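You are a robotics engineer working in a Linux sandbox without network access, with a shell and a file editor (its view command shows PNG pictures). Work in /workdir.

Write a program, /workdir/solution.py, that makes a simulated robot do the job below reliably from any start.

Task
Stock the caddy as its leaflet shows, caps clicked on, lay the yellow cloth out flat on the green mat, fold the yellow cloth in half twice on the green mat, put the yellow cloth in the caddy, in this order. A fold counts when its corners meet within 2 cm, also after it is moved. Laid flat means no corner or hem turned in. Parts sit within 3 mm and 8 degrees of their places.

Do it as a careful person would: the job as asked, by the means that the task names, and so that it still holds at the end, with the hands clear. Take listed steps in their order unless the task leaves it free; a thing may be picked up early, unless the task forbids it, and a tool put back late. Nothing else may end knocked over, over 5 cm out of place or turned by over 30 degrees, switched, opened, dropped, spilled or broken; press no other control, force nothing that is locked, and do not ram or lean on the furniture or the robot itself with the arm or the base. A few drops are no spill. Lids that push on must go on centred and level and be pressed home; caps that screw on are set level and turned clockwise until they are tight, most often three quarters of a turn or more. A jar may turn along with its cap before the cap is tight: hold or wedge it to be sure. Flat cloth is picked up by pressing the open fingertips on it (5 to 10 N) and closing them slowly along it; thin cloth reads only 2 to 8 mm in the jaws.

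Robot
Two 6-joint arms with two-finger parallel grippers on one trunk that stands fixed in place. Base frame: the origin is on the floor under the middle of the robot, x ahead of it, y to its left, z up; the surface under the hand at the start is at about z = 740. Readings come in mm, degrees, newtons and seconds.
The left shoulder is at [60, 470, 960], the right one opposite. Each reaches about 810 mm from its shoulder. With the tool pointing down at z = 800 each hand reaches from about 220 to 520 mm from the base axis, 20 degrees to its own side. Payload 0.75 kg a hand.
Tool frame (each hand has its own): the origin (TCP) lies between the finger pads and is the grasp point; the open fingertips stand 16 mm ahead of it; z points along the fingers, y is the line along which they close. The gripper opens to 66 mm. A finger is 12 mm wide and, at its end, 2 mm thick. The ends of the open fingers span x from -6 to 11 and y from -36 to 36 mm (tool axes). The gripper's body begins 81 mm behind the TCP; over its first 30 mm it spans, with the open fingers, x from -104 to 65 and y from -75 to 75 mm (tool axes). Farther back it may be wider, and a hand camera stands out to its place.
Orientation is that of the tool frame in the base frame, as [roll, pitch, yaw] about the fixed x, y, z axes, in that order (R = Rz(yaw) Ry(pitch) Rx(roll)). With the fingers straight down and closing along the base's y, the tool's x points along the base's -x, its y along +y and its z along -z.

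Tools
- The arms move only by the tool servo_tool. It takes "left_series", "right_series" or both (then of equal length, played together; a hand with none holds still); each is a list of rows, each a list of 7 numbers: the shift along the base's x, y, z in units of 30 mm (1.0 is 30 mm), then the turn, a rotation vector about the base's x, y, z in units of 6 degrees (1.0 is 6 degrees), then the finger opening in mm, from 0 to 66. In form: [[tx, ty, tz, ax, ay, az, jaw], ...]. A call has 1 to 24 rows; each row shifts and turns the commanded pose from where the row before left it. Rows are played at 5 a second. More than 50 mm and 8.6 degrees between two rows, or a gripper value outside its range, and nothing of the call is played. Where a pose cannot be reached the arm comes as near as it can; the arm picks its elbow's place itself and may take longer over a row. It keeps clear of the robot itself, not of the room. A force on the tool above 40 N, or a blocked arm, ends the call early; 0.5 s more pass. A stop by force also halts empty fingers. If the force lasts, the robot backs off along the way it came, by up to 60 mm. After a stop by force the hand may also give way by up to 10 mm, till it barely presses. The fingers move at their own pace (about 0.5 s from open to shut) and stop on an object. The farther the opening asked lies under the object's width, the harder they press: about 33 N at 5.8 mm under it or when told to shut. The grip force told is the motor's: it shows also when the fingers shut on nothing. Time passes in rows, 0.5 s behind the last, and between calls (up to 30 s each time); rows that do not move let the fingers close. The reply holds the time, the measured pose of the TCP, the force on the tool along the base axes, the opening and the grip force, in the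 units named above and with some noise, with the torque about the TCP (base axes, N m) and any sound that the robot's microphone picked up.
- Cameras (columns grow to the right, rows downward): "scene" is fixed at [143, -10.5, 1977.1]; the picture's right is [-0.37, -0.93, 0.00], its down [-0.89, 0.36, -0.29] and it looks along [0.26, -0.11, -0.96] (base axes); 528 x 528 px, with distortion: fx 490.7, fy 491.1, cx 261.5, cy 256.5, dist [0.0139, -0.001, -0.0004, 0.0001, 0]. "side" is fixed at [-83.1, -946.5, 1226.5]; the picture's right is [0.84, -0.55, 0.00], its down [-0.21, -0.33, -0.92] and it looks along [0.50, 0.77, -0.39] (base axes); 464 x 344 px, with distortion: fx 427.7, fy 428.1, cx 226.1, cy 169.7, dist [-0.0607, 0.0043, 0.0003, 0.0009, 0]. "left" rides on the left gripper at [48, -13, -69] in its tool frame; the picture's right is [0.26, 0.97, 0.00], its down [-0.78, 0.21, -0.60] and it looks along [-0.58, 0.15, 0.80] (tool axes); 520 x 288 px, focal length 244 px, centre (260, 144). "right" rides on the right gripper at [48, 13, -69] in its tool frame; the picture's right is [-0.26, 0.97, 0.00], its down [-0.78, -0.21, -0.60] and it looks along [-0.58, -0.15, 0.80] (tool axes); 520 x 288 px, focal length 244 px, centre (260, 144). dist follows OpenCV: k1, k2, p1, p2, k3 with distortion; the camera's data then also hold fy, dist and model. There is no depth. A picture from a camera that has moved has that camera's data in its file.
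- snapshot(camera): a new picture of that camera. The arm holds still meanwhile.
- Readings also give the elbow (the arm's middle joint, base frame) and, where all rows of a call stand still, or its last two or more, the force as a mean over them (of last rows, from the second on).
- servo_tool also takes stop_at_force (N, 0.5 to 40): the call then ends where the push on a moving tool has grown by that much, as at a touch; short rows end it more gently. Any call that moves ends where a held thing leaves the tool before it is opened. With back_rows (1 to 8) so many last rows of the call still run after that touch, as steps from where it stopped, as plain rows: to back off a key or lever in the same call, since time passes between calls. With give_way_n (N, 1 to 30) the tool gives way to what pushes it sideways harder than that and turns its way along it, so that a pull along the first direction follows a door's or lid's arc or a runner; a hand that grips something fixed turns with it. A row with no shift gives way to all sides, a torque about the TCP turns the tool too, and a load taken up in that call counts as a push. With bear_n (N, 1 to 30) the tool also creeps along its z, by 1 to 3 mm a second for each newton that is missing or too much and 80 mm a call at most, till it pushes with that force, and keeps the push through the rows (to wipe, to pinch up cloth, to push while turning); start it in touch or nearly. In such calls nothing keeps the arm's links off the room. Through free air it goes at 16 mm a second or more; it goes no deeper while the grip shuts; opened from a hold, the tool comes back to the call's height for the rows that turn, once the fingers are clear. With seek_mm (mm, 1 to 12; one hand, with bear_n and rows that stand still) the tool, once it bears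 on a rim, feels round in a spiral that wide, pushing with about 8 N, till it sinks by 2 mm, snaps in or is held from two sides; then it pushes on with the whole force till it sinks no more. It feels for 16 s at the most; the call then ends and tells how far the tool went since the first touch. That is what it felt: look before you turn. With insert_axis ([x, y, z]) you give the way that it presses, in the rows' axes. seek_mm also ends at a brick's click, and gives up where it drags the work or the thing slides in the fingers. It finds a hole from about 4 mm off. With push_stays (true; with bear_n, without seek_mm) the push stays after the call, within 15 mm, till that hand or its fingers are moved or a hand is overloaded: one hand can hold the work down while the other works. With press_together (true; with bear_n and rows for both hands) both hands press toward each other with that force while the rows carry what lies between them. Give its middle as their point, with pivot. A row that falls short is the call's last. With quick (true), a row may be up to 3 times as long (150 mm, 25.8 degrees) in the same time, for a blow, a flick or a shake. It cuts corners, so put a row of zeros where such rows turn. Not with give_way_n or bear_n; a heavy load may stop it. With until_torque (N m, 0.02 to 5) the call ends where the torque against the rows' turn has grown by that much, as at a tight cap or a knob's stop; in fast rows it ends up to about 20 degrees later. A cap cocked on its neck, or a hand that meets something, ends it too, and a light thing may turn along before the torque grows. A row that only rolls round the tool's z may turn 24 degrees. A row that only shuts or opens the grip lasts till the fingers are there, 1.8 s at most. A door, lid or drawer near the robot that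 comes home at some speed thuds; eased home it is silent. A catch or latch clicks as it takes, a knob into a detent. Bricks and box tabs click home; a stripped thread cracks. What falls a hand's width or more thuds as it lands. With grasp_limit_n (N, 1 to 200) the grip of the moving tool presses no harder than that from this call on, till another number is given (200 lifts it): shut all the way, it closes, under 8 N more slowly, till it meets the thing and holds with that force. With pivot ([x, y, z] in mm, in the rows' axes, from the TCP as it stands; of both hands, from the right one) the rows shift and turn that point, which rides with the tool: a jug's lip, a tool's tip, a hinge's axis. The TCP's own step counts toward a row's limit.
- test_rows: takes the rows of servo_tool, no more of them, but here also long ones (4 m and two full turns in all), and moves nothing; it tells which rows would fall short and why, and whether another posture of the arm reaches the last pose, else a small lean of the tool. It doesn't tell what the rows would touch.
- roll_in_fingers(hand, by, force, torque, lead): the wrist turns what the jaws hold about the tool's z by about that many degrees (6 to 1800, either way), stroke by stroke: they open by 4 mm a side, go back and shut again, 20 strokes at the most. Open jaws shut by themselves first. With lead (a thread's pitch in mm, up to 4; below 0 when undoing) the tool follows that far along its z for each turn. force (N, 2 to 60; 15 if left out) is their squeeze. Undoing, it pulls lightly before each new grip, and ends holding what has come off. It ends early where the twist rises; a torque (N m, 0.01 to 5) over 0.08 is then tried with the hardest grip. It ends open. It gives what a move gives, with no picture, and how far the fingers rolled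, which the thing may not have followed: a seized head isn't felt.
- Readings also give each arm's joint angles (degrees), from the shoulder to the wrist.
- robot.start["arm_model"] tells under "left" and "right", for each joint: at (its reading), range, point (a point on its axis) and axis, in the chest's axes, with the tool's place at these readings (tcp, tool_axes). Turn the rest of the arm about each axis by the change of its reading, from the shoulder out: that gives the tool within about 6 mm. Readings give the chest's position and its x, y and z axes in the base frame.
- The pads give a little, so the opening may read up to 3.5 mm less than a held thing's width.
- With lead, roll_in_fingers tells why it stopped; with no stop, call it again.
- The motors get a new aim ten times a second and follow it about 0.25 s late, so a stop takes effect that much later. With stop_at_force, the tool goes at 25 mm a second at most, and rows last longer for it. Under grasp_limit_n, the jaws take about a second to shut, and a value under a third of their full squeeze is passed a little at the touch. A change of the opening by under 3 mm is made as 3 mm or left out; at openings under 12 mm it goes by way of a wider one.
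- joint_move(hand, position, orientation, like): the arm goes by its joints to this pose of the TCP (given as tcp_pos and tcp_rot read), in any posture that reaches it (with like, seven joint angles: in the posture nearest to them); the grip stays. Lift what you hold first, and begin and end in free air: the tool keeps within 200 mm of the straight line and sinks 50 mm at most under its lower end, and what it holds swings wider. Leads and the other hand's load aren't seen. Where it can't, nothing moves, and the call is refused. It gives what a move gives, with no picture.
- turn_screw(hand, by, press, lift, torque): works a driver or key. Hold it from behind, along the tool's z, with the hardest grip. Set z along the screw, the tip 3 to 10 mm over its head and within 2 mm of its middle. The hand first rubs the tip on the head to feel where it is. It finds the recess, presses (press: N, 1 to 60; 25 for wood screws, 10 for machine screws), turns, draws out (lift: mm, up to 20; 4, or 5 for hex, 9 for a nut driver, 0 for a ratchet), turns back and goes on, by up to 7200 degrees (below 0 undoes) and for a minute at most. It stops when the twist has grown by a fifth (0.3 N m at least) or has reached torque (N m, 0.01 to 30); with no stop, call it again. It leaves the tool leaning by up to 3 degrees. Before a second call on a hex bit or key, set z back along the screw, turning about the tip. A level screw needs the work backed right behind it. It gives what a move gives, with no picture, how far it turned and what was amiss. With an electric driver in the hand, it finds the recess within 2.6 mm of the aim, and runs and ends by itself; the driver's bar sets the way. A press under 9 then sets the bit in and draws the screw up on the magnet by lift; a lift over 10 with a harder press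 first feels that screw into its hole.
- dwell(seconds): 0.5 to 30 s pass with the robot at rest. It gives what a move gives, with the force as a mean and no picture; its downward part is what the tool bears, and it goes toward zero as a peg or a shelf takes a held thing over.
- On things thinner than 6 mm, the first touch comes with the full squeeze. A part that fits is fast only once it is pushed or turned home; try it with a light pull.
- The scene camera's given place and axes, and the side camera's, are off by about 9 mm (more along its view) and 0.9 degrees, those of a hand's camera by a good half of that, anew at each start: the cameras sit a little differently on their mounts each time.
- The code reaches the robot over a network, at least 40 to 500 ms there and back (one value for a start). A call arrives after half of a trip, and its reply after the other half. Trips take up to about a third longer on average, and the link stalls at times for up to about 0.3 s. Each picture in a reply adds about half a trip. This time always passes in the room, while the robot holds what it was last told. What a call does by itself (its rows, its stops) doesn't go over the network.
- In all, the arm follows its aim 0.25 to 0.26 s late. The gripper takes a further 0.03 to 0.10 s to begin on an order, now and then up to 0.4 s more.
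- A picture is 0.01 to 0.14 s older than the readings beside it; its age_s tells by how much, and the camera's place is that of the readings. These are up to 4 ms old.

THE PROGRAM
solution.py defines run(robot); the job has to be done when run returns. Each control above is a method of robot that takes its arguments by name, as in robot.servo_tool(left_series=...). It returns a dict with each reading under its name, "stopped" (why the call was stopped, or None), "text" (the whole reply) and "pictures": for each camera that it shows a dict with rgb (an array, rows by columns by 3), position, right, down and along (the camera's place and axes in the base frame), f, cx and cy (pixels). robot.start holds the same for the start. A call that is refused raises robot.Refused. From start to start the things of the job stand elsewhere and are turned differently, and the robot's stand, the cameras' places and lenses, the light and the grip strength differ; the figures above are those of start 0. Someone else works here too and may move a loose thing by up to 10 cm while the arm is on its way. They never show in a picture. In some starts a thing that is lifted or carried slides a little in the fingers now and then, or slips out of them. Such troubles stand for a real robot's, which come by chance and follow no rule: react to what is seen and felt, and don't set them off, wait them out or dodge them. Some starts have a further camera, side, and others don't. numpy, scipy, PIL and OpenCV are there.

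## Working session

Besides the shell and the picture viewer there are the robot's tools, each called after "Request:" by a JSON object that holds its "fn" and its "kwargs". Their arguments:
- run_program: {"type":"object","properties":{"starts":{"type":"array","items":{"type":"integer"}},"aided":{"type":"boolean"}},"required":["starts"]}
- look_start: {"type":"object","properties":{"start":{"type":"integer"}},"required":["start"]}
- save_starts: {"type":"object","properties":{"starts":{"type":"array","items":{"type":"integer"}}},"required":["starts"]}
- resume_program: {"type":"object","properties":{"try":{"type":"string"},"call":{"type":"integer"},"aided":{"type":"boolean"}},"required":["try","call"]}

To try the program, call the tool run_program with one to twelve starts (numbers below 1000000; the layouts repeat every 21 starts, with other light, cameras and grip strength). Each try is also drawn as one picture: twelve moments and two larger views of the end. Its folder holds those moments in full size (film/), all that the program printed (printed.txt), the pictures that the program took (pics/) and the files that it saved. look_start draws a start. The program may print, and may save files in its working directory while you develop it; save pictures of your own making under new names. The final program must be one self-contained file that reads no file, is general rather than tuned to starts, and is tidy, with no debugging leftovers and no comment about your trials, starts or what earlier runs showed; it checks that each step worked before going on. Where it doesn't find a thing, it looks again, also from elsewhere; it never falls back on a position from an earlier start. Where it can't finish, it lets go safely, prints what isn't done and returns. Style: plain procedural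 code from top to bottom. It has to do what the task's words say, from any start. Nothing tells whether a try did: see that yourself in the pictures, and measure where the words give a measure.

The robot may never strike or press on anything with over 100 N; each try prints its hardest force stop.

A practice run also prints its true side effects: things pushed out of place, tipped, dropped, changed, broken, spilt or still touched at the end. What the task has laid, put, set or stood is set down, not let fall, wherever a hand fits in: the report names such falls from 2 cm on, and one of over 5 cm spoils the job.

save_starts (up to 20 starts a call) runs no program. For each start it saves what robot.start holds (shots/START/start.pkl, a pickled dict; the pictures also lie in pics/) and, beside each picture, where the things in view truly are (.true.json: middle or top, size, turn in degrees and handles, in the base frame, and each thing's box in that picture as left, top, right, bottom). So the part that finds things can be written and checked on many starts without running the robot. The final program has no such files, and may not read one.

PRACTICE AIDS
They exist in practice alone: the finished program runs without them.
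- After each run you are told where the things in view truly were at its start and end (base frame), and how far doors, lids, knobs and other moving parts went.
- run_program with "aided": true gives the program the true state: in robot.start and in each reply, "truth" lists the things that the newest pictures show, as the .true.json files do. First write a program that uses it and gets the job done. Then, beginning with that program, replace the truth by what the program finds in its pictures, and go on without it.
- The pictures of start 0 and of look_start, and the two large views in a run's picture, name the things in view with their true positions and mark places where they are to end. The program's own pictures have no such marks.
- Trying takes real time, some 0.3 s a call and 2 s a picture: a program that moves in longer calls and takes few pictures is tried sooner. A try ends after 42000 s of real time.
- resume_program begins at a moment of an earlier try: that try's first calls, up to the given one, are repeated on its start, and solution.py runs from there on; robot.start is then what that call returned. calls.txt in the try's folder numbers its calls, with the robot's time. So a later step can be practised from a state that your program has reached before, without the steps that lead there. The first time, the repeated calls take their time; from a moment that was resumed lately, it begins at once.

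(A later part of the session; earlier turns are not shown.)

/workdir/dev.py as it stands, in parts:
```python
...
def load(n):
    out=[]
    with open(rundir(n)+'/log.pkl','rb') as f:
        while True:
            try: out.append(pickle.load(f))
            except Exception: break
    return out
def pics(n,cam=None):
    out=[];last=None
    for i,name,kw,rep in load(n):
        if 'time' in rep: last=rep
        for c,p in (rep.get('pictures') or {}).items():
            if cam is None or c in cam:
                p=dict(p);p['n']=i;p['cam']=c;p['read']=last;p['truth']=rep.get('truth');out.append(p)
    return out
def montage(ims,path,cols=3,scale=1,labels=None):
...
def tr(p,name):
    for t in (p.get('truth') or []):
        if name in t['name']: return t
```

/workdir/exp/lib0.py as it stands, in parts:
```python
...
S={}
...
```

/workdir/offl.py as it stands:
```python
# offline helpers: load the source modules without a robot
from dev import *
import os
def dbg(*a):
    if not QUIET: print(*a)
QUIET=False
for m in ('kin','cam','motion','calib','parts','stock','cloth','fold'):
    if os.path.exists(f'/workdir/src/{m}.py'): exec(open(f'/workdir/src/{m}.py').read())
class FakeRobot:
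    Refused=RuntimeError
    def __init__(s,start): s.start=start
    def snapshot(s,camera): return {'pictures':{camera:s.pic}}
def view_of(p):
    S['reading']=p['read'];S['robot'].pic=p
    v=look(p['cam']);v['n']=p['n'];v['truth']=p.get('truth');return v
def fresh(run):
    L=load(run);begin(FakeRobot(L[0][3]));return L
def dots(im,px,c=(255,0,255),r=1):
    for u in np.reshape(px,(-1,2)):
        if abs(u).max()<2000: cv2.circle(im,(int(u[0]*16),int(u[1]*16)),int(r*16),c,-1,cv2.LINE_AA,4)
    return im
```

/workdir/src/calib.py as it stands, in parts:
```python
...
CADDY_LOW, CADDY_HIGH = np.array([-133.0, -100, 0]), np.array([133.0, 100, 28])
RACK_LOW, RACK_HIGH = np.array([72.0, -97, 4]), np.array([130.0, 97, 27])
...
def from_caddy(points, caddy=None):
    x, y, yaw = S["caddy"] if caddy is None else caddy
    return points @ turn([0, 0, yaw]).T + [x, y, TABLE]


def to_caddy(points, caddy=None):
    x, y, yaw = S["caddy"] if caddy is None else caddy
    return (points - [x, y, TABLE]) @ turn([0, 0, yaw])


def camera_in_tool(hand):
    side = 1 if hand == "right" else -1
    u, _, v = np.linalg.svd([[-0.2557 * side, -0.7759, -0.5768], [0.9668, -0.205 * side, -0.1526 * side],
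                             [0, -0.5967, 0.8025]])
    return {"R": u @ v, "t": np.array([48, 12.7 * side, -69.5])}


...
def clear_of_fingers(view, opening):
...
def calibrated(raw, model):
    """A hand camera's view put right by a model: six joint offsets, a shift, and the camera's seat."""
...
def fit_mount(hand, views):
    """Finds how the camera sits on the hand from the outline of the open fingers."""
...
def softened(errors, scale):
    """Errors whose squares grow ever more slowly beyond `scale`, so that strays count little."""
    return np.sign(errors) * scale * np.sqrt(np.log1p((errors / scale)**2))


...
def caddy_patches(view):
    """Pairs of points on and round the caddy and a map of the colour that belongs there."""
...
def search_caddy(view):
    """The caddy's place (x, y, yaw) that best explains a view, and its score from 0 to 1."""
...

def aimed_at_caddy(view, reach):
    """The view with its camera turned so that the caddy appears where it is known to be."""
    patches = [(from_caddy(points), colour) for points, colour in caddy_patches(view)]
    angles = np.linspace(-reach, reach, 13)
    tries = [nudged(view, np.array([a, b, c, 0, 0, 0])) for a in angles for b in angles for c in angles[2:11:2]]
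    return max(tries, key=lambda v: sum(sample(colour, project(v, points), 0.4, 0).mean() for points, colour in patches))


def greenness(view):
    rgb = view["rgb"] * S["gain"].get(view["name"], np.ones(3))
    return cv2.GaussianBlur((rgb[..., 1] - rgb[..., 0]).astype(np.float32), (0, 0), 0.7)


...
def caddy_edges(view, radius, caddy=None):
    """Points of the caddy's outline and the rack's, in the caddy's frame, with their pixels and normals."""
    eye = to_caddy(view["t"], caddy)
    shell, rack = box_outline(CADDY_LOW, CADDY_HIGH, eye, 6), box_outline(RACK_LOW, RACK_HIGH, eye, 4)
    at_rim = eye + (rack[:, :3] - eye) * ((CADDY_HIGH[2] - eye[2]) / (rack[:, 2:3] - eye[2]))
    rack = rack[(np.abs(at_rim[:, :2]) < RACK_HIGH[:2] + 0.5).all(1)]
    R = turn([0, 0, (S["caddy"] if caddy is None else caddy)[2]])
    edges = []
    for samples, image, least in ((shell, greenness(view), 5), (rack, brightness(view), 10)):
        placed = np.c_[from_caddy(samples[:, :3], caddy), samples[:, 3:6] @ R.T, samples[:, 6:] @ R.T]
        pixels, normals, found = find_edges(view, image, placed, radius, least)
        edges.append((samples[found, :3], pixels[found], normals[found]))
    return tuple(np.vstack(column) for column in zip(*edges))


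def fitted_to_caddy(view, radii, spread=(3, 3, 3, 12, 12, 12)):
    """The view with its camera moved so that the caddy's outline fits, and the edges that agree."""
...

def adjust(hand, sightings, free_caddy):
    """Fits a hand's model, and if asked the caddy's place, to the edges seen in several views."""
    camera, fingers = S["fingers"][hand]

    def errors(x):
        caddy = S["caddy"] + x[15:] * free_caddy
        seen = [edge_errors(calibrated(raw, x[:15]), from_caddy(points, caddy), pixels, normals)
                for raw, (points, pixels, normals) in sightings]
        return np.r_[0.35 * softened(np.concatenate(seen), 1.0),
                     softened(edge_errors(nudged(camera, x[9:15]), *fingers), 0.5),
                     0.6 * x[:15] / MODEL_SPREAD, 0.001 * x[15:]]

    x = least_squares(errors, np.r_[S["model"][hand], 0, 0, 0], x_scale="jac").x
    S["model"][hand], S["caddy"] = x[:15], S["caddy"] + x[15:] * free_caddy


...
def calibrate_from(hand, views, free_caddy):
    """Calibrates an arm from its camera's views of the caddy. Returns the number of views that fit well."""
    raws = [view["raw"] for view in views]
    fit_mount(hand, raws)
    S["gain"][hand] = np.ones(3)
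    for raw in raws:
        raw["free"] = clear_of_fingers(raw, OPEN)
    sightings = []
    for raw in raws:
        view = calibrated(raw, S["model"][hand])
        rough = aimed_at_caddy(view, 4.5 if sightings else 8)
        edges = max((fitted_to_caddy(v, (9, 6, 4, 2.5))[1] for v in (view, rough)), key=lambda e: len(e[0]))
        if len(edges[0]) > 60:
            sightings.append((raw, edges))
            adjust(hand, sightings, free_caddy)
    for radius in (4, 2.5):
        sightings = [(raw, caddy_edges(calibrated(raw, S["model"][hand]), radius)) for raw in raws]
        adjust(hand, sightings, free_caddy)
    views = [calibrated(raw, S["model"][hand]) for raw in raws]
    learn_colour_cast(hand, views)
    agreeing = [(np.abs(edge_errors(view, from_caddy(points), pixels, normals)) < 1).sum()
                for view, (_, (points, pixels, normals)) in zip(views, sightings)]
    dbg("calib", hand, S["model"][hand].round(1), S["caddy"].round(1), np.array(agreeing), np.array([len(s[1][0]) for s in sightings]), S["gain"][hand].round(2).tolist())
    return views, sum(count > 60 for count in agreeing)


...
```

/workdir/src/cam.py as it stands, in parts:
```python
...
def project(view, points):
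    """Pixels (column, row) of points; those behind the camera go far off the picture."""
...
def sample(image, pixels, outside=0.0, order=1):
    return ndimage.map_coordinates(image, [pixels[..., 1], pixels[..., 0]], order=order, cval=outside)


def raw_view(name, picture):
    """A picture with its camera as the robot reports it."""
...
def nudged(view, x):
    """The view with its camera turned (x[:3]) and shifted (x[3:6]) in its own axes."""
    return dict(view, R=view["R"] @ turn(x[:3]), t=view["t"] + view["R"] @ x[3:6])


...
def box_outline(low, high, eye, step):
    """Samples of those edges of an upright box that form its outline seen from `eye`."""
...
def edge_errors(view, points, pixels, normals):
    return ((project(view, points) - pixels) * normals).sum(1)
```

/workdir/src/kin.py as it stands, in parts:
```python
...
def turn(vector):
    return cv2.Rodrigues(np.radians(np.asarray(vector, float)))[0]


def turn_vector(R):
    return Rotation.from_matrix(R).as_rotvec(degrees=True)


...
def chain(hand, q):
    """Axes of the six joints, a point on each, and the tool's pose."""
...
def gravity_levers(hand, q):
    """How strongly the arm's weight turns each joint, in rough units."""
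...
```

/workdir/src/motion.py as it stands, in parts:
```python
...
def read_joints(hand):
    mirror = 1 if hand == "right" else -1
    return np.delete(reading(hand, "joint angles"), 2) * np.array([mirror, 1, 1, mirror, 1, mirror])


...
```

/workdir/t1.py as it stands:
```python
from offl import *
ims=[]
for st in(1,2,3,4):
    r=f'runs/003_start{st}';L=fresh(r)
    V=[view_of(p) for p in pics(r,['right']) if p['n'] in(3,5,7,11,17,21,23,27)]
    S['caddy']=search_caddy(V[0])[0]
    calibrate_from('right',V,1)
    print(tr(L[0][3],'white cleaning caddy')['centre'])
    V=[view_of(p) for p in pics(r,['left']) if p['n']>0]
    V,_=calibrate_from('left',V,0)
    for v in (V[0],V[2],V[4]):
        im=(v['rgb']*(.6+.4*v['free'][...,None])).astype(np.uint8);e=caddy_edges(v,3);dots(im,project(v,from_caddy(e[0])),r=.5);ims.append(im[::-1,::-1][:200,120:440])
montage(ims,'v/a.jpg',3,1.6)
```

View /workdir/v/a.jpg

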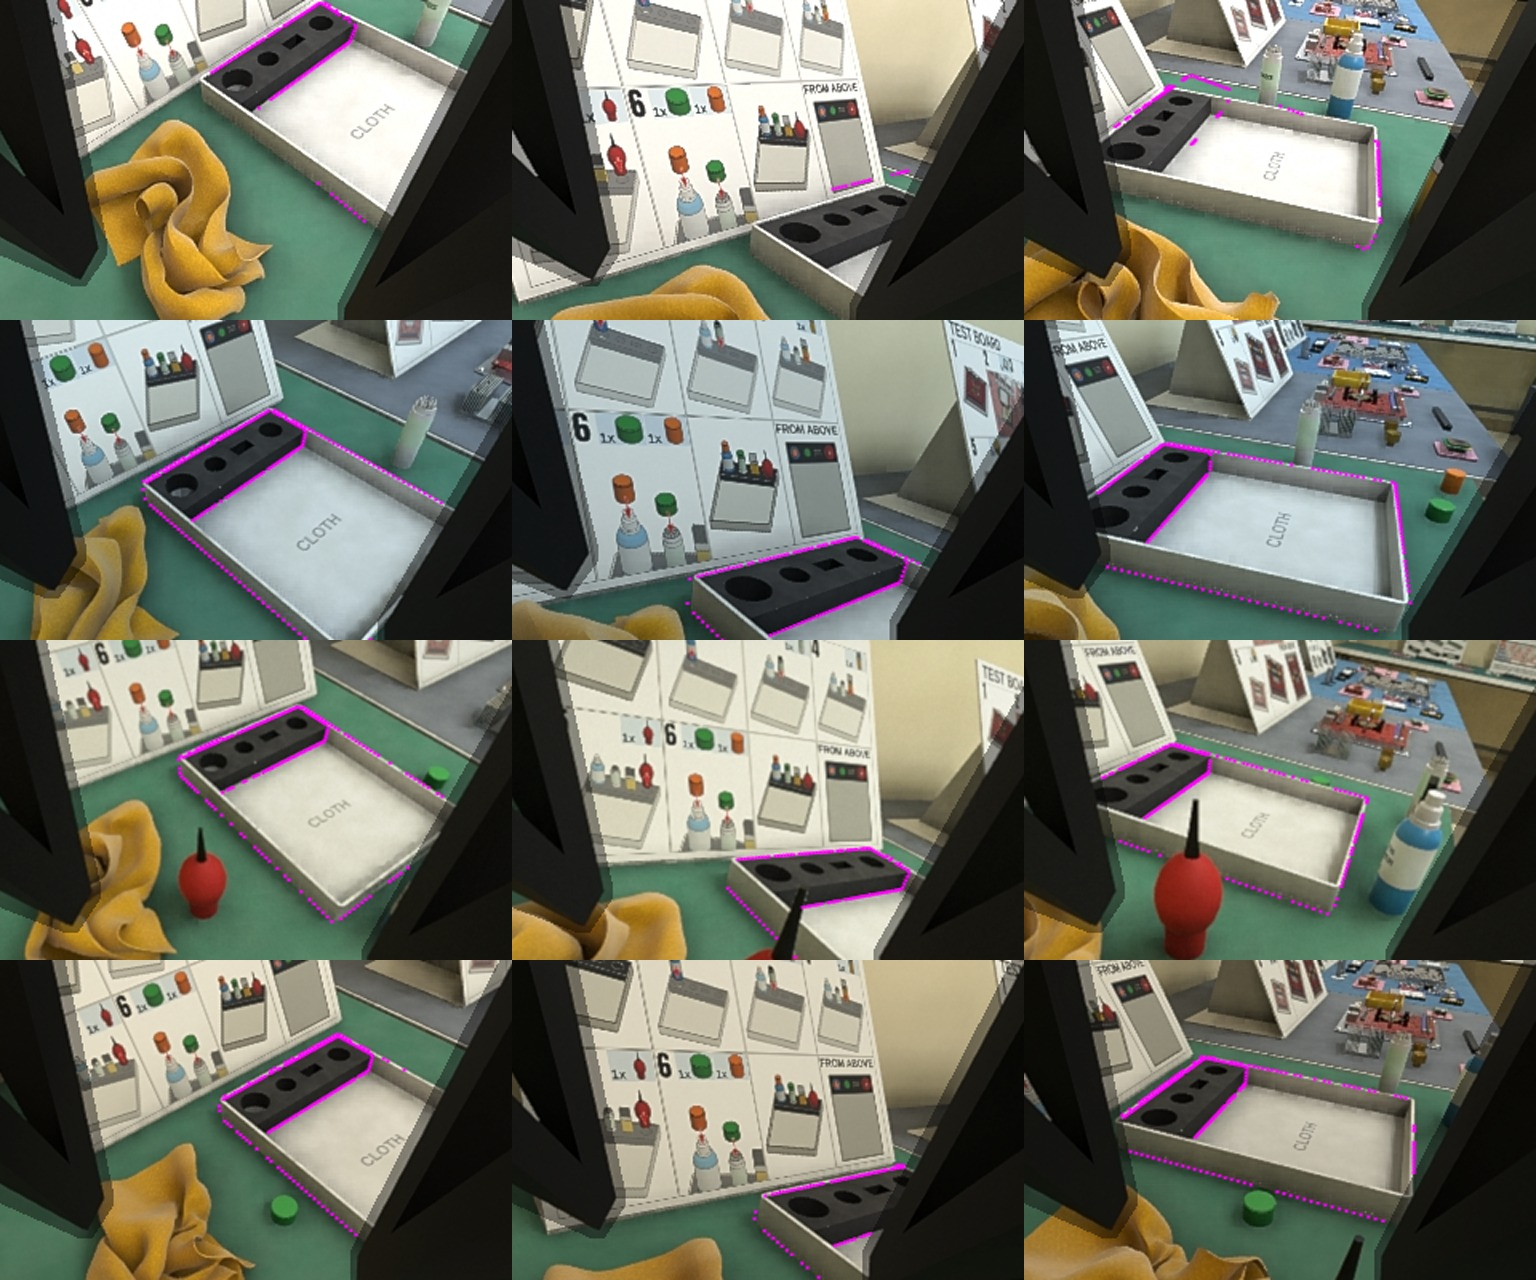

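```bash
cd /workdir && python3 - <<'E'
s=open('src/calib.py').read()
old=s[s.index("    shell, rack = box_outline(CADDY_LOW"):s.index("    R = turn([0, 0, (S[\"caddy\"] if")]
new='''    shell, rack = box_outline(CADDY_LOW, CADDY_HIGH, eye, 6), box_outline(RACK_LOW, RACK_HIGH, eye, 4)
    at_rim = eye + (rack[:, :3] - eye) * ((CADDY_HIGH[2] - eye[2]) / (rack[:, 2:3] - eye[2]))
    hidden = (np.abs(at_rim[:, :2]) > RACK_HIGH[:2] + 0.5).any(1)
    rack[hidden & (rack[:, 0] > RACK_LOW[0]), 2] = CADDY_HIGH[2]
    rack = rack[~hidden | (rack[:, 0] > RACK_LOW[0]) & (rack[:, 5] == 0)]
'''
s=s.replace(old,new)
old=s[s.index("def aimed_at_caddy"):s.index("def greenness")]
new='''def aimed_at_caddy(view, reach, count):
    """The view with its camera turned so that the caddy appears where it is known to be: the likeliest ways."""
    patches = [(from_caddy(points), colour) for points, colour in caddy_patches(view)]
    angles = np.linspace(-reach, reach, 13)
    turns = np.array([[a, b, c, 0, 0, 0] for a in angles for b in angles for c in angles[2:11:2]])
    scores = np.array([sum(sample(colour, project(nudged(view, x), points), 0.4, 0).mean() for points, colour in patches)
                       for x in turns])
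    chosen = []
    for _ in range(count):
        x = turns[scores.argmax()]
        scores[np.linalg.norm(turns - x, axis=1) < 0.35 * reach] = 0
        chosen.append(nudged(view, x))
    return chosen


'''
s=s.replace(old,new)
old=s[s.index("    sightings = []\n    for raw in raws:"):s.index("    for radius in (4, 2.5):")]
new='''    sightings = []
    for raw in raws:
        view = calibrated(raw, S["model"][hand])
        fits = [fitted_to_caddy(v, (9, 6, 4, 2.5))[1] for v in [view] + aimed_at_caddy(view, 8, 3)]
        sightings.append((raw, max(fits, key=lambda edges: len(edges[0]))))
    sightings.sort(key=lambda sighting: -len(sighting[1][0]))
    adjust(hand, sightings[:1], free_caddy)
    adjust(hand, sightings[:3], free_caddy)
'''
s=s.replace(old,new).replace("for radius in (4, 2.5):\n        sightings","for radius in (7, 4, 2.5):\n        sightings")
open('src/calib.py','w').write(s)
E
time python3 t1.py
```

```text
calib right [ 0.  -0.5 -0.   1.9  2.5  0.2  0.   0.  -5.   0.2  0.   0.   1.2 -0.8  7. ] [ 489.  -254.7    0.7] [168 125 123  99 116 110 171 156] [170 125 123  99 117 110 177 158] [1.0, 0.99, 1.01]
[500.0, -260.0, 754.0]
calib left [-2.1 -0.2  0.9  5.4  2.   1.5 -3.  -0.1  0.7 -0.6  0.  -0.8 -2.2 -0.1 -3.5] [ 489.  -254.7    0.7] [  3 149  44   9 183] [  4 149  68  20 184] [0.98, 0.99, 1.03]
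calib right [-0.  -0.1 -0.4 -1.1  1.4  2.1  0.   0.  -5.3 -0.2 -0.6  0.4  0.9  0.1 -1.1] [ 497.6 -211.6   -0.2] [163 135 121 108 129 115 152 134] [163 135 122 112 130 115 161 137] [1.03, 0.99, 0.98]
[500.0, -210.0, 754.0]
calib left [-1.   0.   0.2  1.9 -1.8 -0.5 -2.1 -2.1 -1.6  0.2  0.  -0.4 -0.5 -3.2 16.4] [ 497.6 -211.6   -0.2] [155 149 131 154 169] [155 151 131 154 169] [1.06, 0.98, 0.97]
calib right [-0.   0.2 -0.9  1.9  0.  -3.2  0.   0.  -3.7  0.2 -0.1  0.1 -4.3  3.6 -7.5] [ 550.3 -253.8    0.6] [215 195 130 134 129 125 168 195] [215 195 131 134 134 128 172 195] [0.98, 0.97, 1.06]
[550.0, -260.0, 754.0]
calib left [ 0.1 -0.  -0.2  0.9 -0.5 -2.6 -7.3 -0.3 -1.1  0.2 -0.5 -0.3  0.6  1.1  7.2] [ 550.3 -253.8    0.6] [201 168 148 123 151] [201 171 148 125 151] [0.97, 0.97, 1.06]
calib right [ 0.  -0.5 -0.1  2.4 -0.2  0.5 -0.  -0.  -5.7 -0.1  0.   0.6 -3.6 -2.4  3.5] [ 498.5 -251.5    0.6] [164 165 117 102 125 117 141 145] [170 165 117 102 125 117 150 145] [0.96, 0.98, 1.06]
[500.0, -260.0, 754.0]
calib left [-1.   0.3 -0.7  4.4  0.4 -2.1 -5.3  2.4 -2.7  0.8  0.3  0.1 -0.4 -0.8 -1. ] [ 498.5 -251.5    0.6] [181 186  91 101 197] [181 187  91 101 197] [0.95, 0.98, 1.08]
real	0m27.403s
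user	0m32.994s
sys	0m0.169s
```

```bash
cd /workdir && python3 - <<'E'
from offl import *
r='runs/003_start1';L=fresh(r)
for p in pics(r):
    t=tr(p,'white cleaning caddy')
    if t: print(p['n'],p['cam'],t['centre'],t.get('turn'),end=' | ')
print()
print(L[0][3]['truth'][0].keys())
for t in L[0][3]['truth']: print(t['name'],t.get('centre'))
E
cat runs/003_start1/printed.txt | tail -20
```

```text
0 scene [500.0, -260.0, 754.0] None | 0 right [500.0, -260.0, 754.0] None | 0 left [500.0, -260.0, 754.0] None | 0 side [500.0, -260.0, 754.0] None | 3 right [500.0, -260.0, 754.0] None | 5 right [500.0, -260.0, 754.0] None | 7 right [500.0, -260.0, 754.0] None | 9 right [500.0, -260.0, 754.0] None | 11 right [500.0, -260.0, 754.0] None | 13 right [500.0, -260.0, 754.0] None | 15 right [500.0, -260.0, 754.0] None | 17 right [500.0, -260.0, 754.0] None | 19 right [500.0, -260.0, 754.0] None | 21 right [500.0, -260.0, 754.0] None | 23 right [500.0, -260.0, 754.0] None | 25 right [500.0, -260.0, 754.0] None | 27 right [500.0, -260.0, 754.0] None | 29 right [500.0, -260.0, 754.0] None | 31 right [500.0, -260.0, 754.0] None | 33 right [500.0, -260.0, 754.0] None | 36 left [500.0, -260.0, 754.0] None | 38 left [500.0, -260.0, 754.0] None | 40 left [500.0, -260.0, 754.0] None | 42 left [500.0, -260.0, 754.0] None | 44 left [500.0, -260.0, 754.0] None | 45 scene [500.0, -260.0, 754.0] None | 
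dict_keys(['name', 'centre', 'size', 'yaw', 'tilt', 'foot_top_z'])
blue spray bottle [412.0, -444.0, 793.0]
swab tube [510.0, -413.0, 781.0]
yellow dusting brush [323.0, -205.0, 785.0]
red air puffer [404.0, 41.0, 796.0]
orange spray cap [329.0, -28.0, 752.0]
green swab lid [328.0, -149.0, 748.0]
yellow cloth [509.0, -32.0, 756.0]
green mat None
caddy None
white cleaning caddy [500.0, -260.0, 754.0]
[4 5s]  right [ 446.2 -264.6  922.2] err [-3.8 -4.6  2.2] [-0.1  0.5 -0.1] F [-8.8, -3.9, -0.8] w 66.1 0.1
[6 7s]  right [ 447.1 -262.3  921.2] err [-2.9 -2.3  1.2] [ 0.5  0.4 -0.2] F [-6.9, -4.0, -0.3] w 66.1 0.1
[8 10s]  right [ 446.7 -290.5  913.3] err [-3.3 -0.5 -6.7] [-0.6  0.7  0.6] F [3.6, 2.3, -3.3] w 66.1 0.0
[10 12s]  right [ 514.3 -260.2  860.1] err [-5.7 -0.2  0.1] [ 0.3  0.3 -0. ] F [-10.8, -4.2, -0.5] w 66.1 0.0
[12 14s]  right [ 538.2 -231.1  832.6] err [-1.8 -1.1  2.6] [ 0.5  0.4 -0.3] F [-0.6, -0.4, 3.4] w 66.1 0.1
[14 15s]  right [ 537.1 -292.7  817. ] err [ -2.9  -2.7 -13. ] [-0.   1.3  0. ] F [12.9, 5.4, -3.9] w 66.1 0.2
[16 16s]  right [ 553.9 -268.5  859.5] err [ -6.1  -8.5 -20.5] [-0.4  2.4 -0.2] F [2.2, 1.9, -3.9] w 66.1 0.1
[18 18s]  right [ 555.2 -264.1  837.2] err [ -4.8  -4.1 -12.8] [-0.1  1.5  0.3] F [10.7, 3.5, -5.0] w 66.1 0.1
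[20 20s]  right [ 514.7 -214.6  884.9] err [ -5.3  -4.6 -15.1] [-0.2  1.7  0.1] F [-1.0, 0.4, -5.3] w 66.1 0.1
[22 22s]  right [ 478.9 -261.4  999.9] err [-1.1 -1.4 -0.1] [ 0.5 -0.  -0.2] F [-14.7, -7.1, -4.6] w 66.1 0.0
[24 26s]  right [ 559.2 -263.5  939. ] err [ -0.8  -3.5 -11. ] [-0.2  1.4 -0. ] F [11.1, 4.9, -1.7] w 66.1 0.0
[26 28s]  right [ 427.5 -163.1  960.7] err [-2.5 -3.1  0.7] [-0.4 -0.3  0.2] F [-8.9, -8.2, -2.9] w 66.1 0.0
[28 30s]  right [ 427.6 -162.7  960.4] err [-2.4 -2.7  0.4] [-0.5 -0.3  0.1] F [-4.4, -4.3, -0.8] w 39.9 0.0
[30 32s]  right [ 427.6 -162.6  960.4] err [-2.4 -2.6  0.4] [-0.5 -0.3  0.1] F [-3.1, -3.4, -0.1] w 19.9 0.0
[32 34s]  right [ 427.6 -162.5  960.2] err [-2.4 -2.5  0.2] [-0.5 -0.3  0.1] F [-3.6, -2.7, 0.0] w 0.0 25.5
[35 39s]  left [372.2   9.  999.1] err [-7.8 49.  -0.9] [-0.7  0.9  5.4] F [-5.3, 6.9, 0.1] w 66.1 0.0
[37 41s]  left [432.5 -10.6 933.8] err [ -7.5  49.4 -16.2] [0.2 2.8 5.1] F [16.2, -21.4, 1.9] w 66.1 0.0
[39 43s]  left [470.4 -10.6 881.3] err [ -9.6  49.4 -18.7] [-0.5  3.9  3.8] F [13.6, -16.0, -2.7] w 66.1 0.0
[41 45s]  left [342.4 -10.  933.6] err [ -7.6  50.  -16.4] [0.3 1.3 4.5] F [1.8, -2.5, -5.1] w 66.1 0.1
[43 48s]  left [440.8  39.8 899.5] err [-9.2 49.8 -0.5] [0.2 3.2 4.8] F [-11.0, 11.6, -1.0] w 66.1 0.1
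```

```bash
cd /workdir && cat > t2.py <<'E'
from offl import *
ims=[]
r=f'runs/003_start1';L=fresh(r)
S['caddy']=np.array([489,-254.7,.7])
V=[view_of(p) for p in pics(r,['left']) if p['n']>0]
raws=[v['raw'] for v in V]
fit_mount('left',raws);S['gain']['left']=np.ones(3)
for raw in raws:
    raw['free']=clear_of_fingers(raw,66)
    view=calibrated(raw,S['model']['left'])
    out=[]
    for v in [view]+aimed_at_caddy(view,8,3):
        f,e=fitted_to_caddy(v,(9,6,4,2.5))
        print(len(e[0]),turn_vector(view['R'].T@v['R']).round(1),turn_vector(view['R'].T@f['R']).round(1),(f['t']-view['t']).round(0))
        out.append((len(e[0]),f,e))
    _,f,e=max(out,key=lambda o:o[0]);print()
    im=f['rgb'].copy();dots(im,project(f,from_caddy(box_outline(CADDY_LOW,CADDY_HIGH,to_caddy(f['t']),6)[:,:3])),(0,0,255),r=.5);dots(im,project(f,from_caddy(e[0])),r=.5);ims.append(im[::-1,::-1][:200,120:440])
montage(ims,'v/a.jpg',3,1.6)
E
python3 t2.py
```

```text
9 [0. 0. 0.] [ 0.6  0.8 -2.5] [1. 0. 1.]
174 [8.  1.3 5.3] [6.5 3.8 5. ] [-19.   8. -17.]
171 [ 8.  -0.   2.7] [6.5 3.7 5. ] [-17.   9. -16.]
94 [ 8.  -1.3 -2.7] [9.1 1.1 3.6] [-2.  7.  7.]

61 [0. 0. 0.] [1.5 0.7 5.8] [-3.  3. -6.]
149 [ 2.7  0.  -0. ] [1.8 1.1 6.5] [-9.  5.  1.]
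162 [2.7 0.  5.3] [1.7 1.3 6.6] [-11.   4.   1.]
165 [ 1.3 -2.7  5.3] [1.7 1.3 6.5] [-10.   5.   1.]

20 [0. 0. 0.] [-0.4 -1.   8.3] [11.  0. 13.]
106 [ 4.  -1.3  5.3] [ 2.2 -0.9  7.6] [-10.   7.  -3.]
107 [ 5.3  0.  -2.7] [ 2.2 -0.9  7.5] [-10.   8.  -3.]
107 [ 2.7 -2.7  2.7] [ 2.2 -0.9  7.6] [-10.   7.  -4.]

91 [0. 0. 0.] [-1.2  1.   6.6] [-6.  8. -5.]
86 [-0.   1.3  5.3] [-1.3  1.3  6.8] [-7.  6. -5.]
93 [ 1.3 -2.7 -0. ] [-0.8  0.6  6.6] [-4. 10. -2.]
86 [ 0.  -1.3  2.7] [-1.   0.9  6.7] [-6.  8. -4.]

4 [0. 0. 0.] [-0.6  0.4  0. ] [1. 0. 1.]
191 [ 4.  -1.3  5.3] [ 4.7 -1.8  5.6] [-10.   3.  -3.]
192 [ 4. -4. -0.] [ 4.7 -1.9  5.5] [-9.  3. -3.]
184 [ 4.  -2.7  2.7] [ 4.7 -1.9  5.5] [-9.  3. -3.]
```

View /workdir/v/a.jpg

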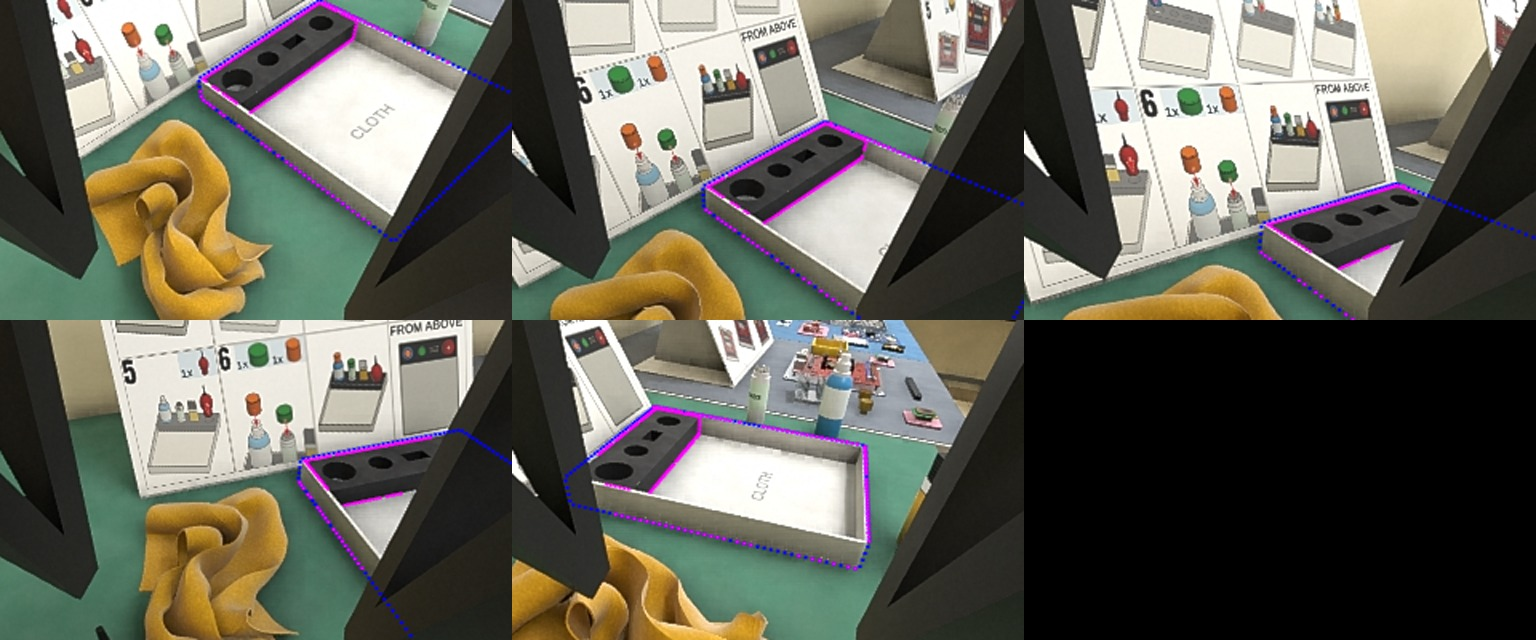

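```bash
cd /workdir && python3 - <<'E'
from offl import *
for st in (1,2,3,4):
  r=f'runs/003_start{st}';L=fresh(r)
  for p in pics(r,['left']):
    S['reading']=p['read'];q=read_joints('left');P,R=chain('left',q)[2]
    v=raw_view('left',p);c=camera_in_tool('left')
    print(st,p['n'],q,p.get('age_s'),(P+R@c['t']-v['t']).round(1),turn_vector((R@c['R']).T@v['R']).round(2),p['read']['left_joint angles'][2])
print([ (k,v) for k,v in L[35][3].items() if k not in('truth','text','pictures')])
E
```

```text
1 0 [-53.7  24.7  66.3  -0.1  90.  -53.4] 0.112 [ 0.1 -0.1  0.5] [-0.08  0.08 -0.02] 0.0
1 36 [-55.5  53.6  15.2  -1.1 111.1  -1.3] 0.111 [ 0.3  0.4 -0.4] [-0.15 -0.11 -0.02] 0.0
1 38 [-51.2  48.1  39.6  -3.1  79.2   3.7] 0.1 [0.8 0.3 0.6] [-0.11 -0.3  -0.1 ] 0.0
1 40 [-49.   43.4  62.   -2.   46.8  -2.7] 0.109 [ 0.2  0.8 -0.8] [-0.23 -0.11 -0.06] 0.0
1 42 [-61.3  38.4  56.9   4.9  77.6 -36.4] 0.081 [-0.3 -0.2 -0.4] [-0.05  0.09 -0.14] 0.0
1 44 [-43.2  39.5  63.3 -16.9  65.3  46.9] 0.089 [0.2 0.4 0.1] [-0.   -0.11 -0.01] 0.0
2 0 [-59.9  10.8  72.2  -0.   97.9 -59.8] 0.035 [-0.1 -0.1  0.3] [-0.06  0.01  0.05] 0.0
2 36 [-54.4  53.7  14.6  -1.3 112.1   4.2] 0.034 [-0.7 -0.2  1.3] [0.16 0.15 0.04] 0.0
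2 38 [-50.1  47.5  41.2  -3.3  79.1   9.1] 0.034 [-0.2  0.8 -0.4] [-0.37 -0.08  0.02] 0.0
2 40 [-48.   42.7  63.4  -2.9  46.2   3.3] 0.051 [0.  0.2 1.3] [-0.17  0.    0.03] 0.0
2 42 [-60.5  37.   59.5   4.7  76.5 -31.5] 0.035 [-0.3 -0.6  0.6] [0.05 0.25 0.04] 0.0
2 44 [-41.9  38.8  64.6 -17.1  65.3  52.8] 0.051 [-0.3  0.2  0.5] [ 0.01 -0.02 -0.02] 0.0
3 0 [-50.5   8.9  77.4  -0.   94.6 -50.3] 0.054 [ 0.  -0.1  0.5] [ 0.   -0.06 -0.22] 0.0
3 36 [-55.2  53.   15.8  -0.9 111.6  -1.4] 0.054 [0.2 0.3 0.2] [-0.15 -0.1  -0.1 ] 0.0
3 38 [-51.   47.6  40.7  -2.9  79.3   3.6] 0.025 [0.4 0.7 0.3] [-0.46 -0.13 -0.07] 0.0
3 40 [-49.   42.2  64.3  -1.7  45.6  -3.3] 0.052 [-0.   0.2  0.4] [-0.24 -0.05 -0.21] 0.0
3 42 [-61.3  37.4  59.2   4.8  76.3 -37. ] 0.053 [ 0.2  0.2 -1.8] [ 0.07  0.15 -0.2 ] 0.0
3 44 [-42.9  38.8  64.9 -16.9  64.6  47.3] 0.045 [0.3 0.6 0.2] [-0.25 -0.04 -0.19] 0.0
4 0 [-51.3  13.3  81.3  -0.   86.2 -51.1] 0.037 [ 0.1 -0.2  0.4] [-0.    0.03 -0.01] 0.0
4 36 [-55.3  53.5  14.9  -0.8 112.   -1.2] 0.032 [-0.4 -0.1 -0.9] [-0.22 -0.03 -0.12] 0.0
4 38 [-50.7  46.8  42.2  -3.   78.4   3.9] 0.047 [0.2 0.4 0.5] [-0.15 -0.06 -0.17] 0.0
4 40 [-48.8  42.6  63.4  -2.3  46.3  -2.8] 0.035 [-0.5 -0.2  0.3] [-0.23  0.05 -0.08] 0.0
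4 42 [-61.1  37.7  58.3   5.1  77.  -36.8] 0.046 [ 0.   0.3 -0.6] [ 0.01  0.24 -0.26] 0.0
4 44 [-42.7  39.   64.2 -17.   65.   47.1] 0.031 [-0.   0.7 -0.1] [-0.16 -0.01 -0.18] 0.0
[('stopped', None), ('time', 44.0), ('left_tcp_pos', [373.4, 13.2, 1002.0]), ('left_tcp_rot', [-179.2, -0.3, 125.6]), ('left_contact_force', [-3.0, 5.6, -0.2]), ('left_ft_torque', [-0.17, -0.13, 0.04]), ('left_gripper_width', 66.1), ('left_grasp_force', 0.1), ('left_joint angles', [55.3, 53.5, 0.0, 14.9, 0.8, 112.0, 1.2]), ('left_elbow', [218.0, 243.2, 1091.1]), ('left hand out of reach, approached as far as the arm can', 'row 8 (row 8: the arm is stretched; short by 11.0 mm and 1.0 degrees)'), ('right_tcp_pos', [301.5, -448.7, 1050.2]), ('right_tcp_rot', [179.1, 0.0, 179.8]), ('right_contact_force', [6.3, 0.5, 1.5]), ('right_ft_torque', [-0.05, -0.25, -0.06]), ('right_gripper_width', 65.8), ('right_grasp_force', 0.1), ('right_joint angles', [4.3, -22.0, 0.0, 114.0, 0.9, 88.0, 4.4]), ('right_elbow', [3.0, -473.9, 1260.0]), ("left joints allow a turn about the tool's z of", [170.0, -170.0]), ('chest position', [0.0, -0.1, 959.9]), ('chest axes', [[1.0, 0.0, 0.0], [0.0, 1.0, 0.0], [0.0, 0.0, 1.0]])]
```

```bash
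cd /workdir && cat > t2.py <<'E'
from offl import *
for st in (1,2,3,4):
  r=f'runs/003_start{st}';L=fresh(r)
  S['caddy']=np.array(tr(L[0][3],'white cleaning caddy')['centre'])*[1,1,0]
  for hand in ('left','right'):
    V=[view_of(p) for p in pics(r,[hand]) if 0<p['n'] and p['read'][hand+'_gripper_width']>60]
    raws=[v['raw'] for v in V]
    fit_mount(hand,raws);S['gain'][hand]=np.ones(3)
    sg=[]
    for raw in raws:
        raw['free']=clear_of_fingers(raw,66)
        view=calibrated(raw,S['model'][hand])
        sg.append((raw,max((fitted_to_caddy(v,(9,6,4,2.5))[1] for v in [view]+aimed_at_caddy(view,8,3)),key=lambda e:len(e[0]))))
    Q=[np.array(np.delete(p['read'][hand+'_joint angles'],2))*np.array([1,1,1,1,1,1] if hand=='right' else [-1,1,1,-1,1,-1]) for p in pics(r,[hand]) if 0<p['n'] and p['read'][hand+'_gripper_width']>60]
    import pickle;pickle.dump((sg,Q,S['caddy'],S['model'][hand],S['fingers'][hand]),open(f'/tmp/sg{st}{hand}.pkl','wb'))
    print(st,hand,[len(s[1][0]) for s in sg])
E
python3 t2.py
cat > t3.py <<'E'
from offl import *
import pickle
fresh('runs/003_start1')
for st in (1,2,3,4):
  for hand in ('left','right'):
    sg,Q,S['caddy'],m0,(camera,fingers)=pickle.load(open(f'/tmp/sg{st}{hand}.pkl','rb'))
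    for mode in ('off','grav','slope'):
      def model(x,q):
        m=x[:15].copy()
        if mode=='grav': m[:6]+=x[15:21]*gravity_levers(hand,q)*3
        if mode=='slope': m[:6]+=x[15:21]*np.radians(q-np.mean(Q,0))
        return m
      def seen(x): return [edge_errors(calibrated(raw,model(x,q)),from_caddy(e[0]),e[1],e[2]) for (raw,e),q in zip(sg,Q)]
      def errors(x,sc):
        return np.r_[0.35*softened(np.concatenate(seen(x)),sc),softened(edge_errors(nudged(camera,x[9:15]),*fingers),0.5),0.6*x[:15]/(MODEL_SPREAD*np.r_[np.ones(6),.2,.2,.2,np.ones(6)]),0.3*x[15:]]
      x=np.r_[m0,np.zeros(6)]
      for sc in (30,2): x=least_squares(errors,x,args=(sc,),x_scale='jac').x
      print(st,hand,mode,x[:9].round(1),x[15:].round(1),np.array([np.sqrt(np.mean(e**2)) for e in seen(x)]).round(1))
E
python3 t3.py
```

```text
1 left [183, 169, 110, 90, 189]
1 right [178, 132, 126, 99, 105, 108, 79, 121, 32, 114, 197, 0, 152]
2 left [180, 155, 142, 154, 170]
2 right [165, 147, 141, 103, 112, 120, 69, 134, 74, 129, 185, 0, 154]
3 left [209, 183, 144, 138, 164]
3 right [229, 192, 138, 111, 150, 115, 91, 147, 133, 135, 189, 19, 209]
4 left [193, 189, 96, 102, 212]
4 right [172, 148, 140, 147, 120, 123, 90, 140, 111, 126, 169, 6, 172]
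1 left off [-0.9  0.3 -0.2  4.3  2.4  3.5  2.6 -3.3 -0.2] [0. 0. 0. 0. 0. 0.] [28.1  3.1  0.5  0.9  0.7]
1 left grav [-0.6  0.1  4.1  4.  12.4  3.2 -2.4  2.4 -0.1] [ -0.    3.5 -16.5   1.5  -7.7   0. ] [ 0.8 12.1  1.7  0.9  1.5]
1 left slope [-0.7  2.3 -2.2  4.5  3.7  3.6  0.9 -1.6 -0. ] [-0.   5.9 -2.   0.6  2.2  0.1] [ 0.3 17.7  0.4  0.4  0.3]
1 right off [-0.8 -0.  -0.1  1.9  2.4  0.1  7.7  1.  -1.4] [0. 0. 0. 0. 0. 0.] [ 0.4  0.3  0.4  0.6  0.4  0.4  0.4  0.4 11.4  0.3  0.5  nan  0.5]
1 right grav [-0.8  1.4 -1.1  1.8  2.2  0.1  4.5  0.  -0.3] [ 0.  -0.4  0.4 -1.6 -1.1  0. ] [ 0.4  0.3  0.3  0.5  0.4  0.5  0.5  0.5 11.2  0.2  0.5  nan  0.5]
1 right slope [-0.8  0.8 -1.1  1.8  2.2  0.1  2.9 -1.  -0.1] [-0.6 -0.7  0.1  0.9  0.2  0. ] [ 0.4  0.3  0.3  0.5  0.4  0.5  0.6  0.5 11.3  0.2  0.5  nan  0.4]
2 left off [-1.   0.1  0.3  1.9 -2.  -0.6 -0.1 -0.7 -0. ] [0. 0. 0. 0. 0. 0.] [0.4 0.3 0.4 0.3 0.4]
2 left grav [-1.  -0.1 -0.   1.9 -2.  -0.6 -0.3 -0.9  0.1] [-0.   0.1  0.3  0.4 -1.6  0. ] [0.4 0.3 0.3 0.3 0.3]
2 left slope [-1.1  0.1  0.5  2.  -2.2 -0.7 -0.2 -0.9  0.1] [ 0.6 -0.6 -0.3  0.2 -0.1  0.5] [0.4 0.3 0.3 0.3 0.4]
2 right off [ 0.1  0.  -0.1 -1.   0.9  1.8  2.9  0.  -0.8] [0. 0. 0. 0. 0. 0.] [0.5 0.4 0.5 0.5 0.3 0.3 0.5 0.4 0.6 0.4 0.5 nan 0.5]
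2 right grav [ 0.1  1.  -0.9 -1.1  0.9  2.   1.8 -0.5 -0.5] [ 0.  -0.2  0.4 -3.1 -1.2  0. ] [0.5 0.4 0.4 0.5 0.3 0.3 0.5 0.4 0.9 0.4 0.5 nan 0.5]
2 right slope [ 0.2  0.5 -0.3 -1.2  0.6  2.1  1.6 -0.5 -0.2] [-0.2 -0.6 -0.2  1.1  0.1  0.2] [0.4 0.3 0.4 0.4 0.3 0.3 0.5 0.5 0.8 0.4 0.5 nan 0.4]
3 left off [-0.5  0.1 -0.3  0.9 -0.5 -2.6 -0.1 -0.6 -0. ] [0. 0. 0. 0. 0. 0.] [0.5 0.4 0.3 0.4 0.4]
3 left grav [-0.5  0.3  0.1  0.9 -0.6 -2.6 -0.2 -0.6  0. ] [-0.  -0.  -0.3  0.8 -0.   0. ] [0.5 0.4 0.3 0.4 0.4]
3 left slope [-0.6  0.1 -0.2  0.9 -0.6 -2.8 -0.  -0.5  0. ] [ 0.6  0.7  0.5 -0.1  0.3  0.4] [0.4 0.4 0.3 0.4 0.4]
3 right off [-0.5  0.1 -0.4  1.9 -0.4 -3.2 -1.2 -1.4 -0.2] [0. 0. 0. 0. 0. 0.] [ 0.4  0.3  0.4  0.4  0.3  0.3  0.3  0.2  0.4  0.4  0.6 14.   0.3]
3 right grav [-0.5  0.1 -0.1  1.9 -0.6 -3.1 -0.3 -1.2 -0.2] [-0.   0.   0.  -0.5 -1.6  0. ] [ 0.4  0.3  0.4  0.4  0.2  0.4  0.3  0.3  0.4  0.4  0.5 13.8  0.3]
3 right slope [-0.5 -0.1  0.3  1.9 -0.8 -3.1  0.4 -0.1 -0.1] [ 0.3 -0.2 -0.3 -0.4  0.1  0.2] [ 0.3  0.3  0.3  0.3  0.3  0.4  0.4  0.3  0.4  0.5  0.4 12.8  0.3]
4 left off [-1.5  0.7 -1.   4.4  0.2 -2.   1.  -1.2 -0.2] [0. 0. 0. 0. 0. 0.] [0.4 0.5 0.4 0.4 0.4]
4 left grav [-1.6  0.9 -0.2  4.5  0.2 -2.   0.9 -1.4  0. ] [-0.  -0.  -0.5  0.7 -1.   0. ] [0.4 0.4 0.3 0.3 0.4]
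4 left slope [-1.5  0.8 -0.8  4.4 -0.1 -1.9  0.5 -1.3  0.1] [-0.6  1.   0.7 -0.6  0.7  0. ] [0.4 0.4 0.3 0.3 0.4]
4 right off [-0.7 -0.5  0.5  2.4 -0.7  0.4 -0.  -2.2 -0.6] [0. 0. 0. 0. 0. 0.] [ 0.6  0.5  0.5  0.5  0.4  0.4  0.4  0.4  0.3  0.5  0.6 59.9  0.6]
4 right grav [-0.7 -0.1 -0.2  2.4 -0.7  0.6 -0.2 -1.6 -0.5] [-0.  -0.1  0.5 -1.5 -1.4  0. ] [ 0.6  0.5  0.5  0.5  0.4  0.5  0.4  0.4  0.3  0.5  0.6 58.7  0.6]
4 right slope [-0.7 -0.3  0.7  2.3 -0.9  0.7  0.4 -1.1 -0.2] [ 0.2 -0.4 -0.3  0.9  0.1  0.2] [ 0.6  0.4  0.5  0.4  0.4  0.4  0.4  0.4  0.3  0.4  0.6 59.8  0.5]
numpy/_core/fromnumeric.py:3860: RuntimeWarning: Mean of empty slice.
  return _methods._mean(a, axis=axis, dtype=dtype,
numpy/_core/_methods.py:144: RuntimeWarning: invalid value encountered in scalar divide
  ret = ret.dtype.type(ret / rcount)
```

```bash
cd /workdir && python3 - <<'E'
s=open('src/calib.py').read()
s=s.replace('def adjust(hand, sightings, free_caddy):','def adjust(hand, sightings, free_caddy, scale=1.0):').replace("0.35 * softened(np.concatenate(seen), 1.0)","0.35 * softened(np.concatenate(seen), scale)")
s=s.replace('''    sightings.sort(key=lambda sighting: -len(sighting[1][0]))
    adjust(hand, sightings[:1], free_caddy)
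    adjust(hand, sightings[:3], free_caddy)
''','''    for scale in (20, 2):
        adjust(hand, [sighting for sighting in sightings if len(sighting[1][0]) > 60] or sightings, free_caddy, scale)
''').replace("for radius in (7, 4, 2.5):\n        sightings","for radius in (4, 2.5):\n        sightings")
open('src/calib.py','w').write(s)
E
cat > t4.py <<'E'
from offl import *
import pickle
acc=[]
for st in(1,2,3,4):
    r=f'runs/003_start{st}';L=fresh(r)
    V=[view_of(p) for p in pics(r,['right']) if p['n'] in(3,5,7,9,11,13,15,17,21,23,27)]
    S['caddy']=search_caddy(V[0])[0]
    V,_=calibrate_from('right',V,1)
    VL,_=calibrate_from('left',[view_of(p) for p in pics(r,['left']) if p['n']>0],0)
    pickle.dump((V,VL,{k:S[k] for k in('caddy','model','gain','fingers')}),open(f'/tmp/cal{st}.pkl','wb'))
    X,Y=np.meshgrid(np.arange(140,60,-.2),np.arange(105,-105,-.2),indexing='ij')
    P=from_caddy(np.dstack([X,Y,X*0+27]))
    num=0;den=0
    for v in V[1:10]:
        v=fitted_to_caddy(v,(2.5,2),(1,1,1,3,3,3))[0]
        px=project(v,P);w=sample(v['free'],px)/np.linalg.norm(v['t']-P[200,500])**3
        num=num+np.dstack([sample(v['rgb'][...,c].astype(float),px) for c in range(3)])*w[...,None];den=den+w[...,None]
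    acc.append(num/np.maximum(den,1e-12))
np.save('/tmp/rack.npy',np.array(acc))
montage([np.clip(a*2.5,0,255).astype(np.uint8) for a in acc[:2]],'v/a.jpg',1,1)
E
python3 t4.py
```

```text
calib right [-0.  -0.4  0.1  1.9  2.6  0.1  0.   0.  -4.6  0.2 -0.   0.   1.4 -0.9  7. ] [ 488.4 -255.1    0.8] [179 122 127 100  99 107  66 111 109 168 145] [179 122 127 100  99 107  66 117 109 178 146] [1.0, 0.99, 1.01]
calib left [-0.7 -0.1  0.3  3.9  3.   3.6 -4.1 -3.4 -0.9 -0.1  0.2 -0.8 -2.4  0.7 -3.4] [ 488.4 -255.1    0.8] [  8   4 112  97 180] [ 18  32 112  97 182] [0.98, 0.99, 1.03]
calib right [-0.  -0.1 -0.4 -1.   1.4  2.1  0.   0.  -4.8 -0.2 -0.6  0.4  0.9  0.1 -1.1] [ 497.2 -211.3   -0.3] [150 134 120  86  96 109  62 118 113 154 122] [150 134 121  95  97 109  62 119 114 161 122] [1.03, 0.99, 0.98]
calib left [-1.1 -0.   0.2  1.9 -1.8 -0.5 -1.7 -1.4 -1.6  0.3  0.  -0.4 -0.5 -3.2 16.4] [ 497.2 -211.3   -0.3] [150 147 134 154 168] [150 149 134 154 168] [1.06, 0.98, 0.97]
calib right [-0.   0.  -0.8  1.9  0.1 -3.2 -0.   0.  -4.1  0.1 -0.   0.1 -4.4  3.5 -7.4] [ 550.  -254.     0.5] [224 188 135 111 133 112  92 138 128 160 209] [224 190 135 112 133 113  93 138 128 168 209] [0.98, 0.97, 1.06]
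calib left [ 0.1 -0.  -0.2  0.9 -0.5 -2.5 -7.  -0.  -1.2  0.2 -0.6 -0.3  0.7  1.1  7.2] [ 550.  -254.     0.5] [198 164 147 131 155] [198 167 147 133 155] [0.97, 0.97, 1.06]
calib right [ 0.  -0.7  0.   2.4 -0.1  0.7  0.   0.  -5.9 -0.1  0.1  0.5 -3.8 -2.4  3.5] [ 497.4 -252.2    0.6] [169 180 115 109  97 113  78 134 120 134 159] [173 180 115 111  98 113  79 135 120 148 160] [0.96, 0.98, 1.06]
calib left [-1.1  0.3 -0.6  4.4  0.3 -2.1 -6.1  2.1 -2.5  0.8  0.3  0.1 -0.4 -0.8 -1. ] [ 497.4 -252.2    0.6] [171 183  91  95 195] [171 185  91  95 195] [0.95, 0.98, 1.08]
```

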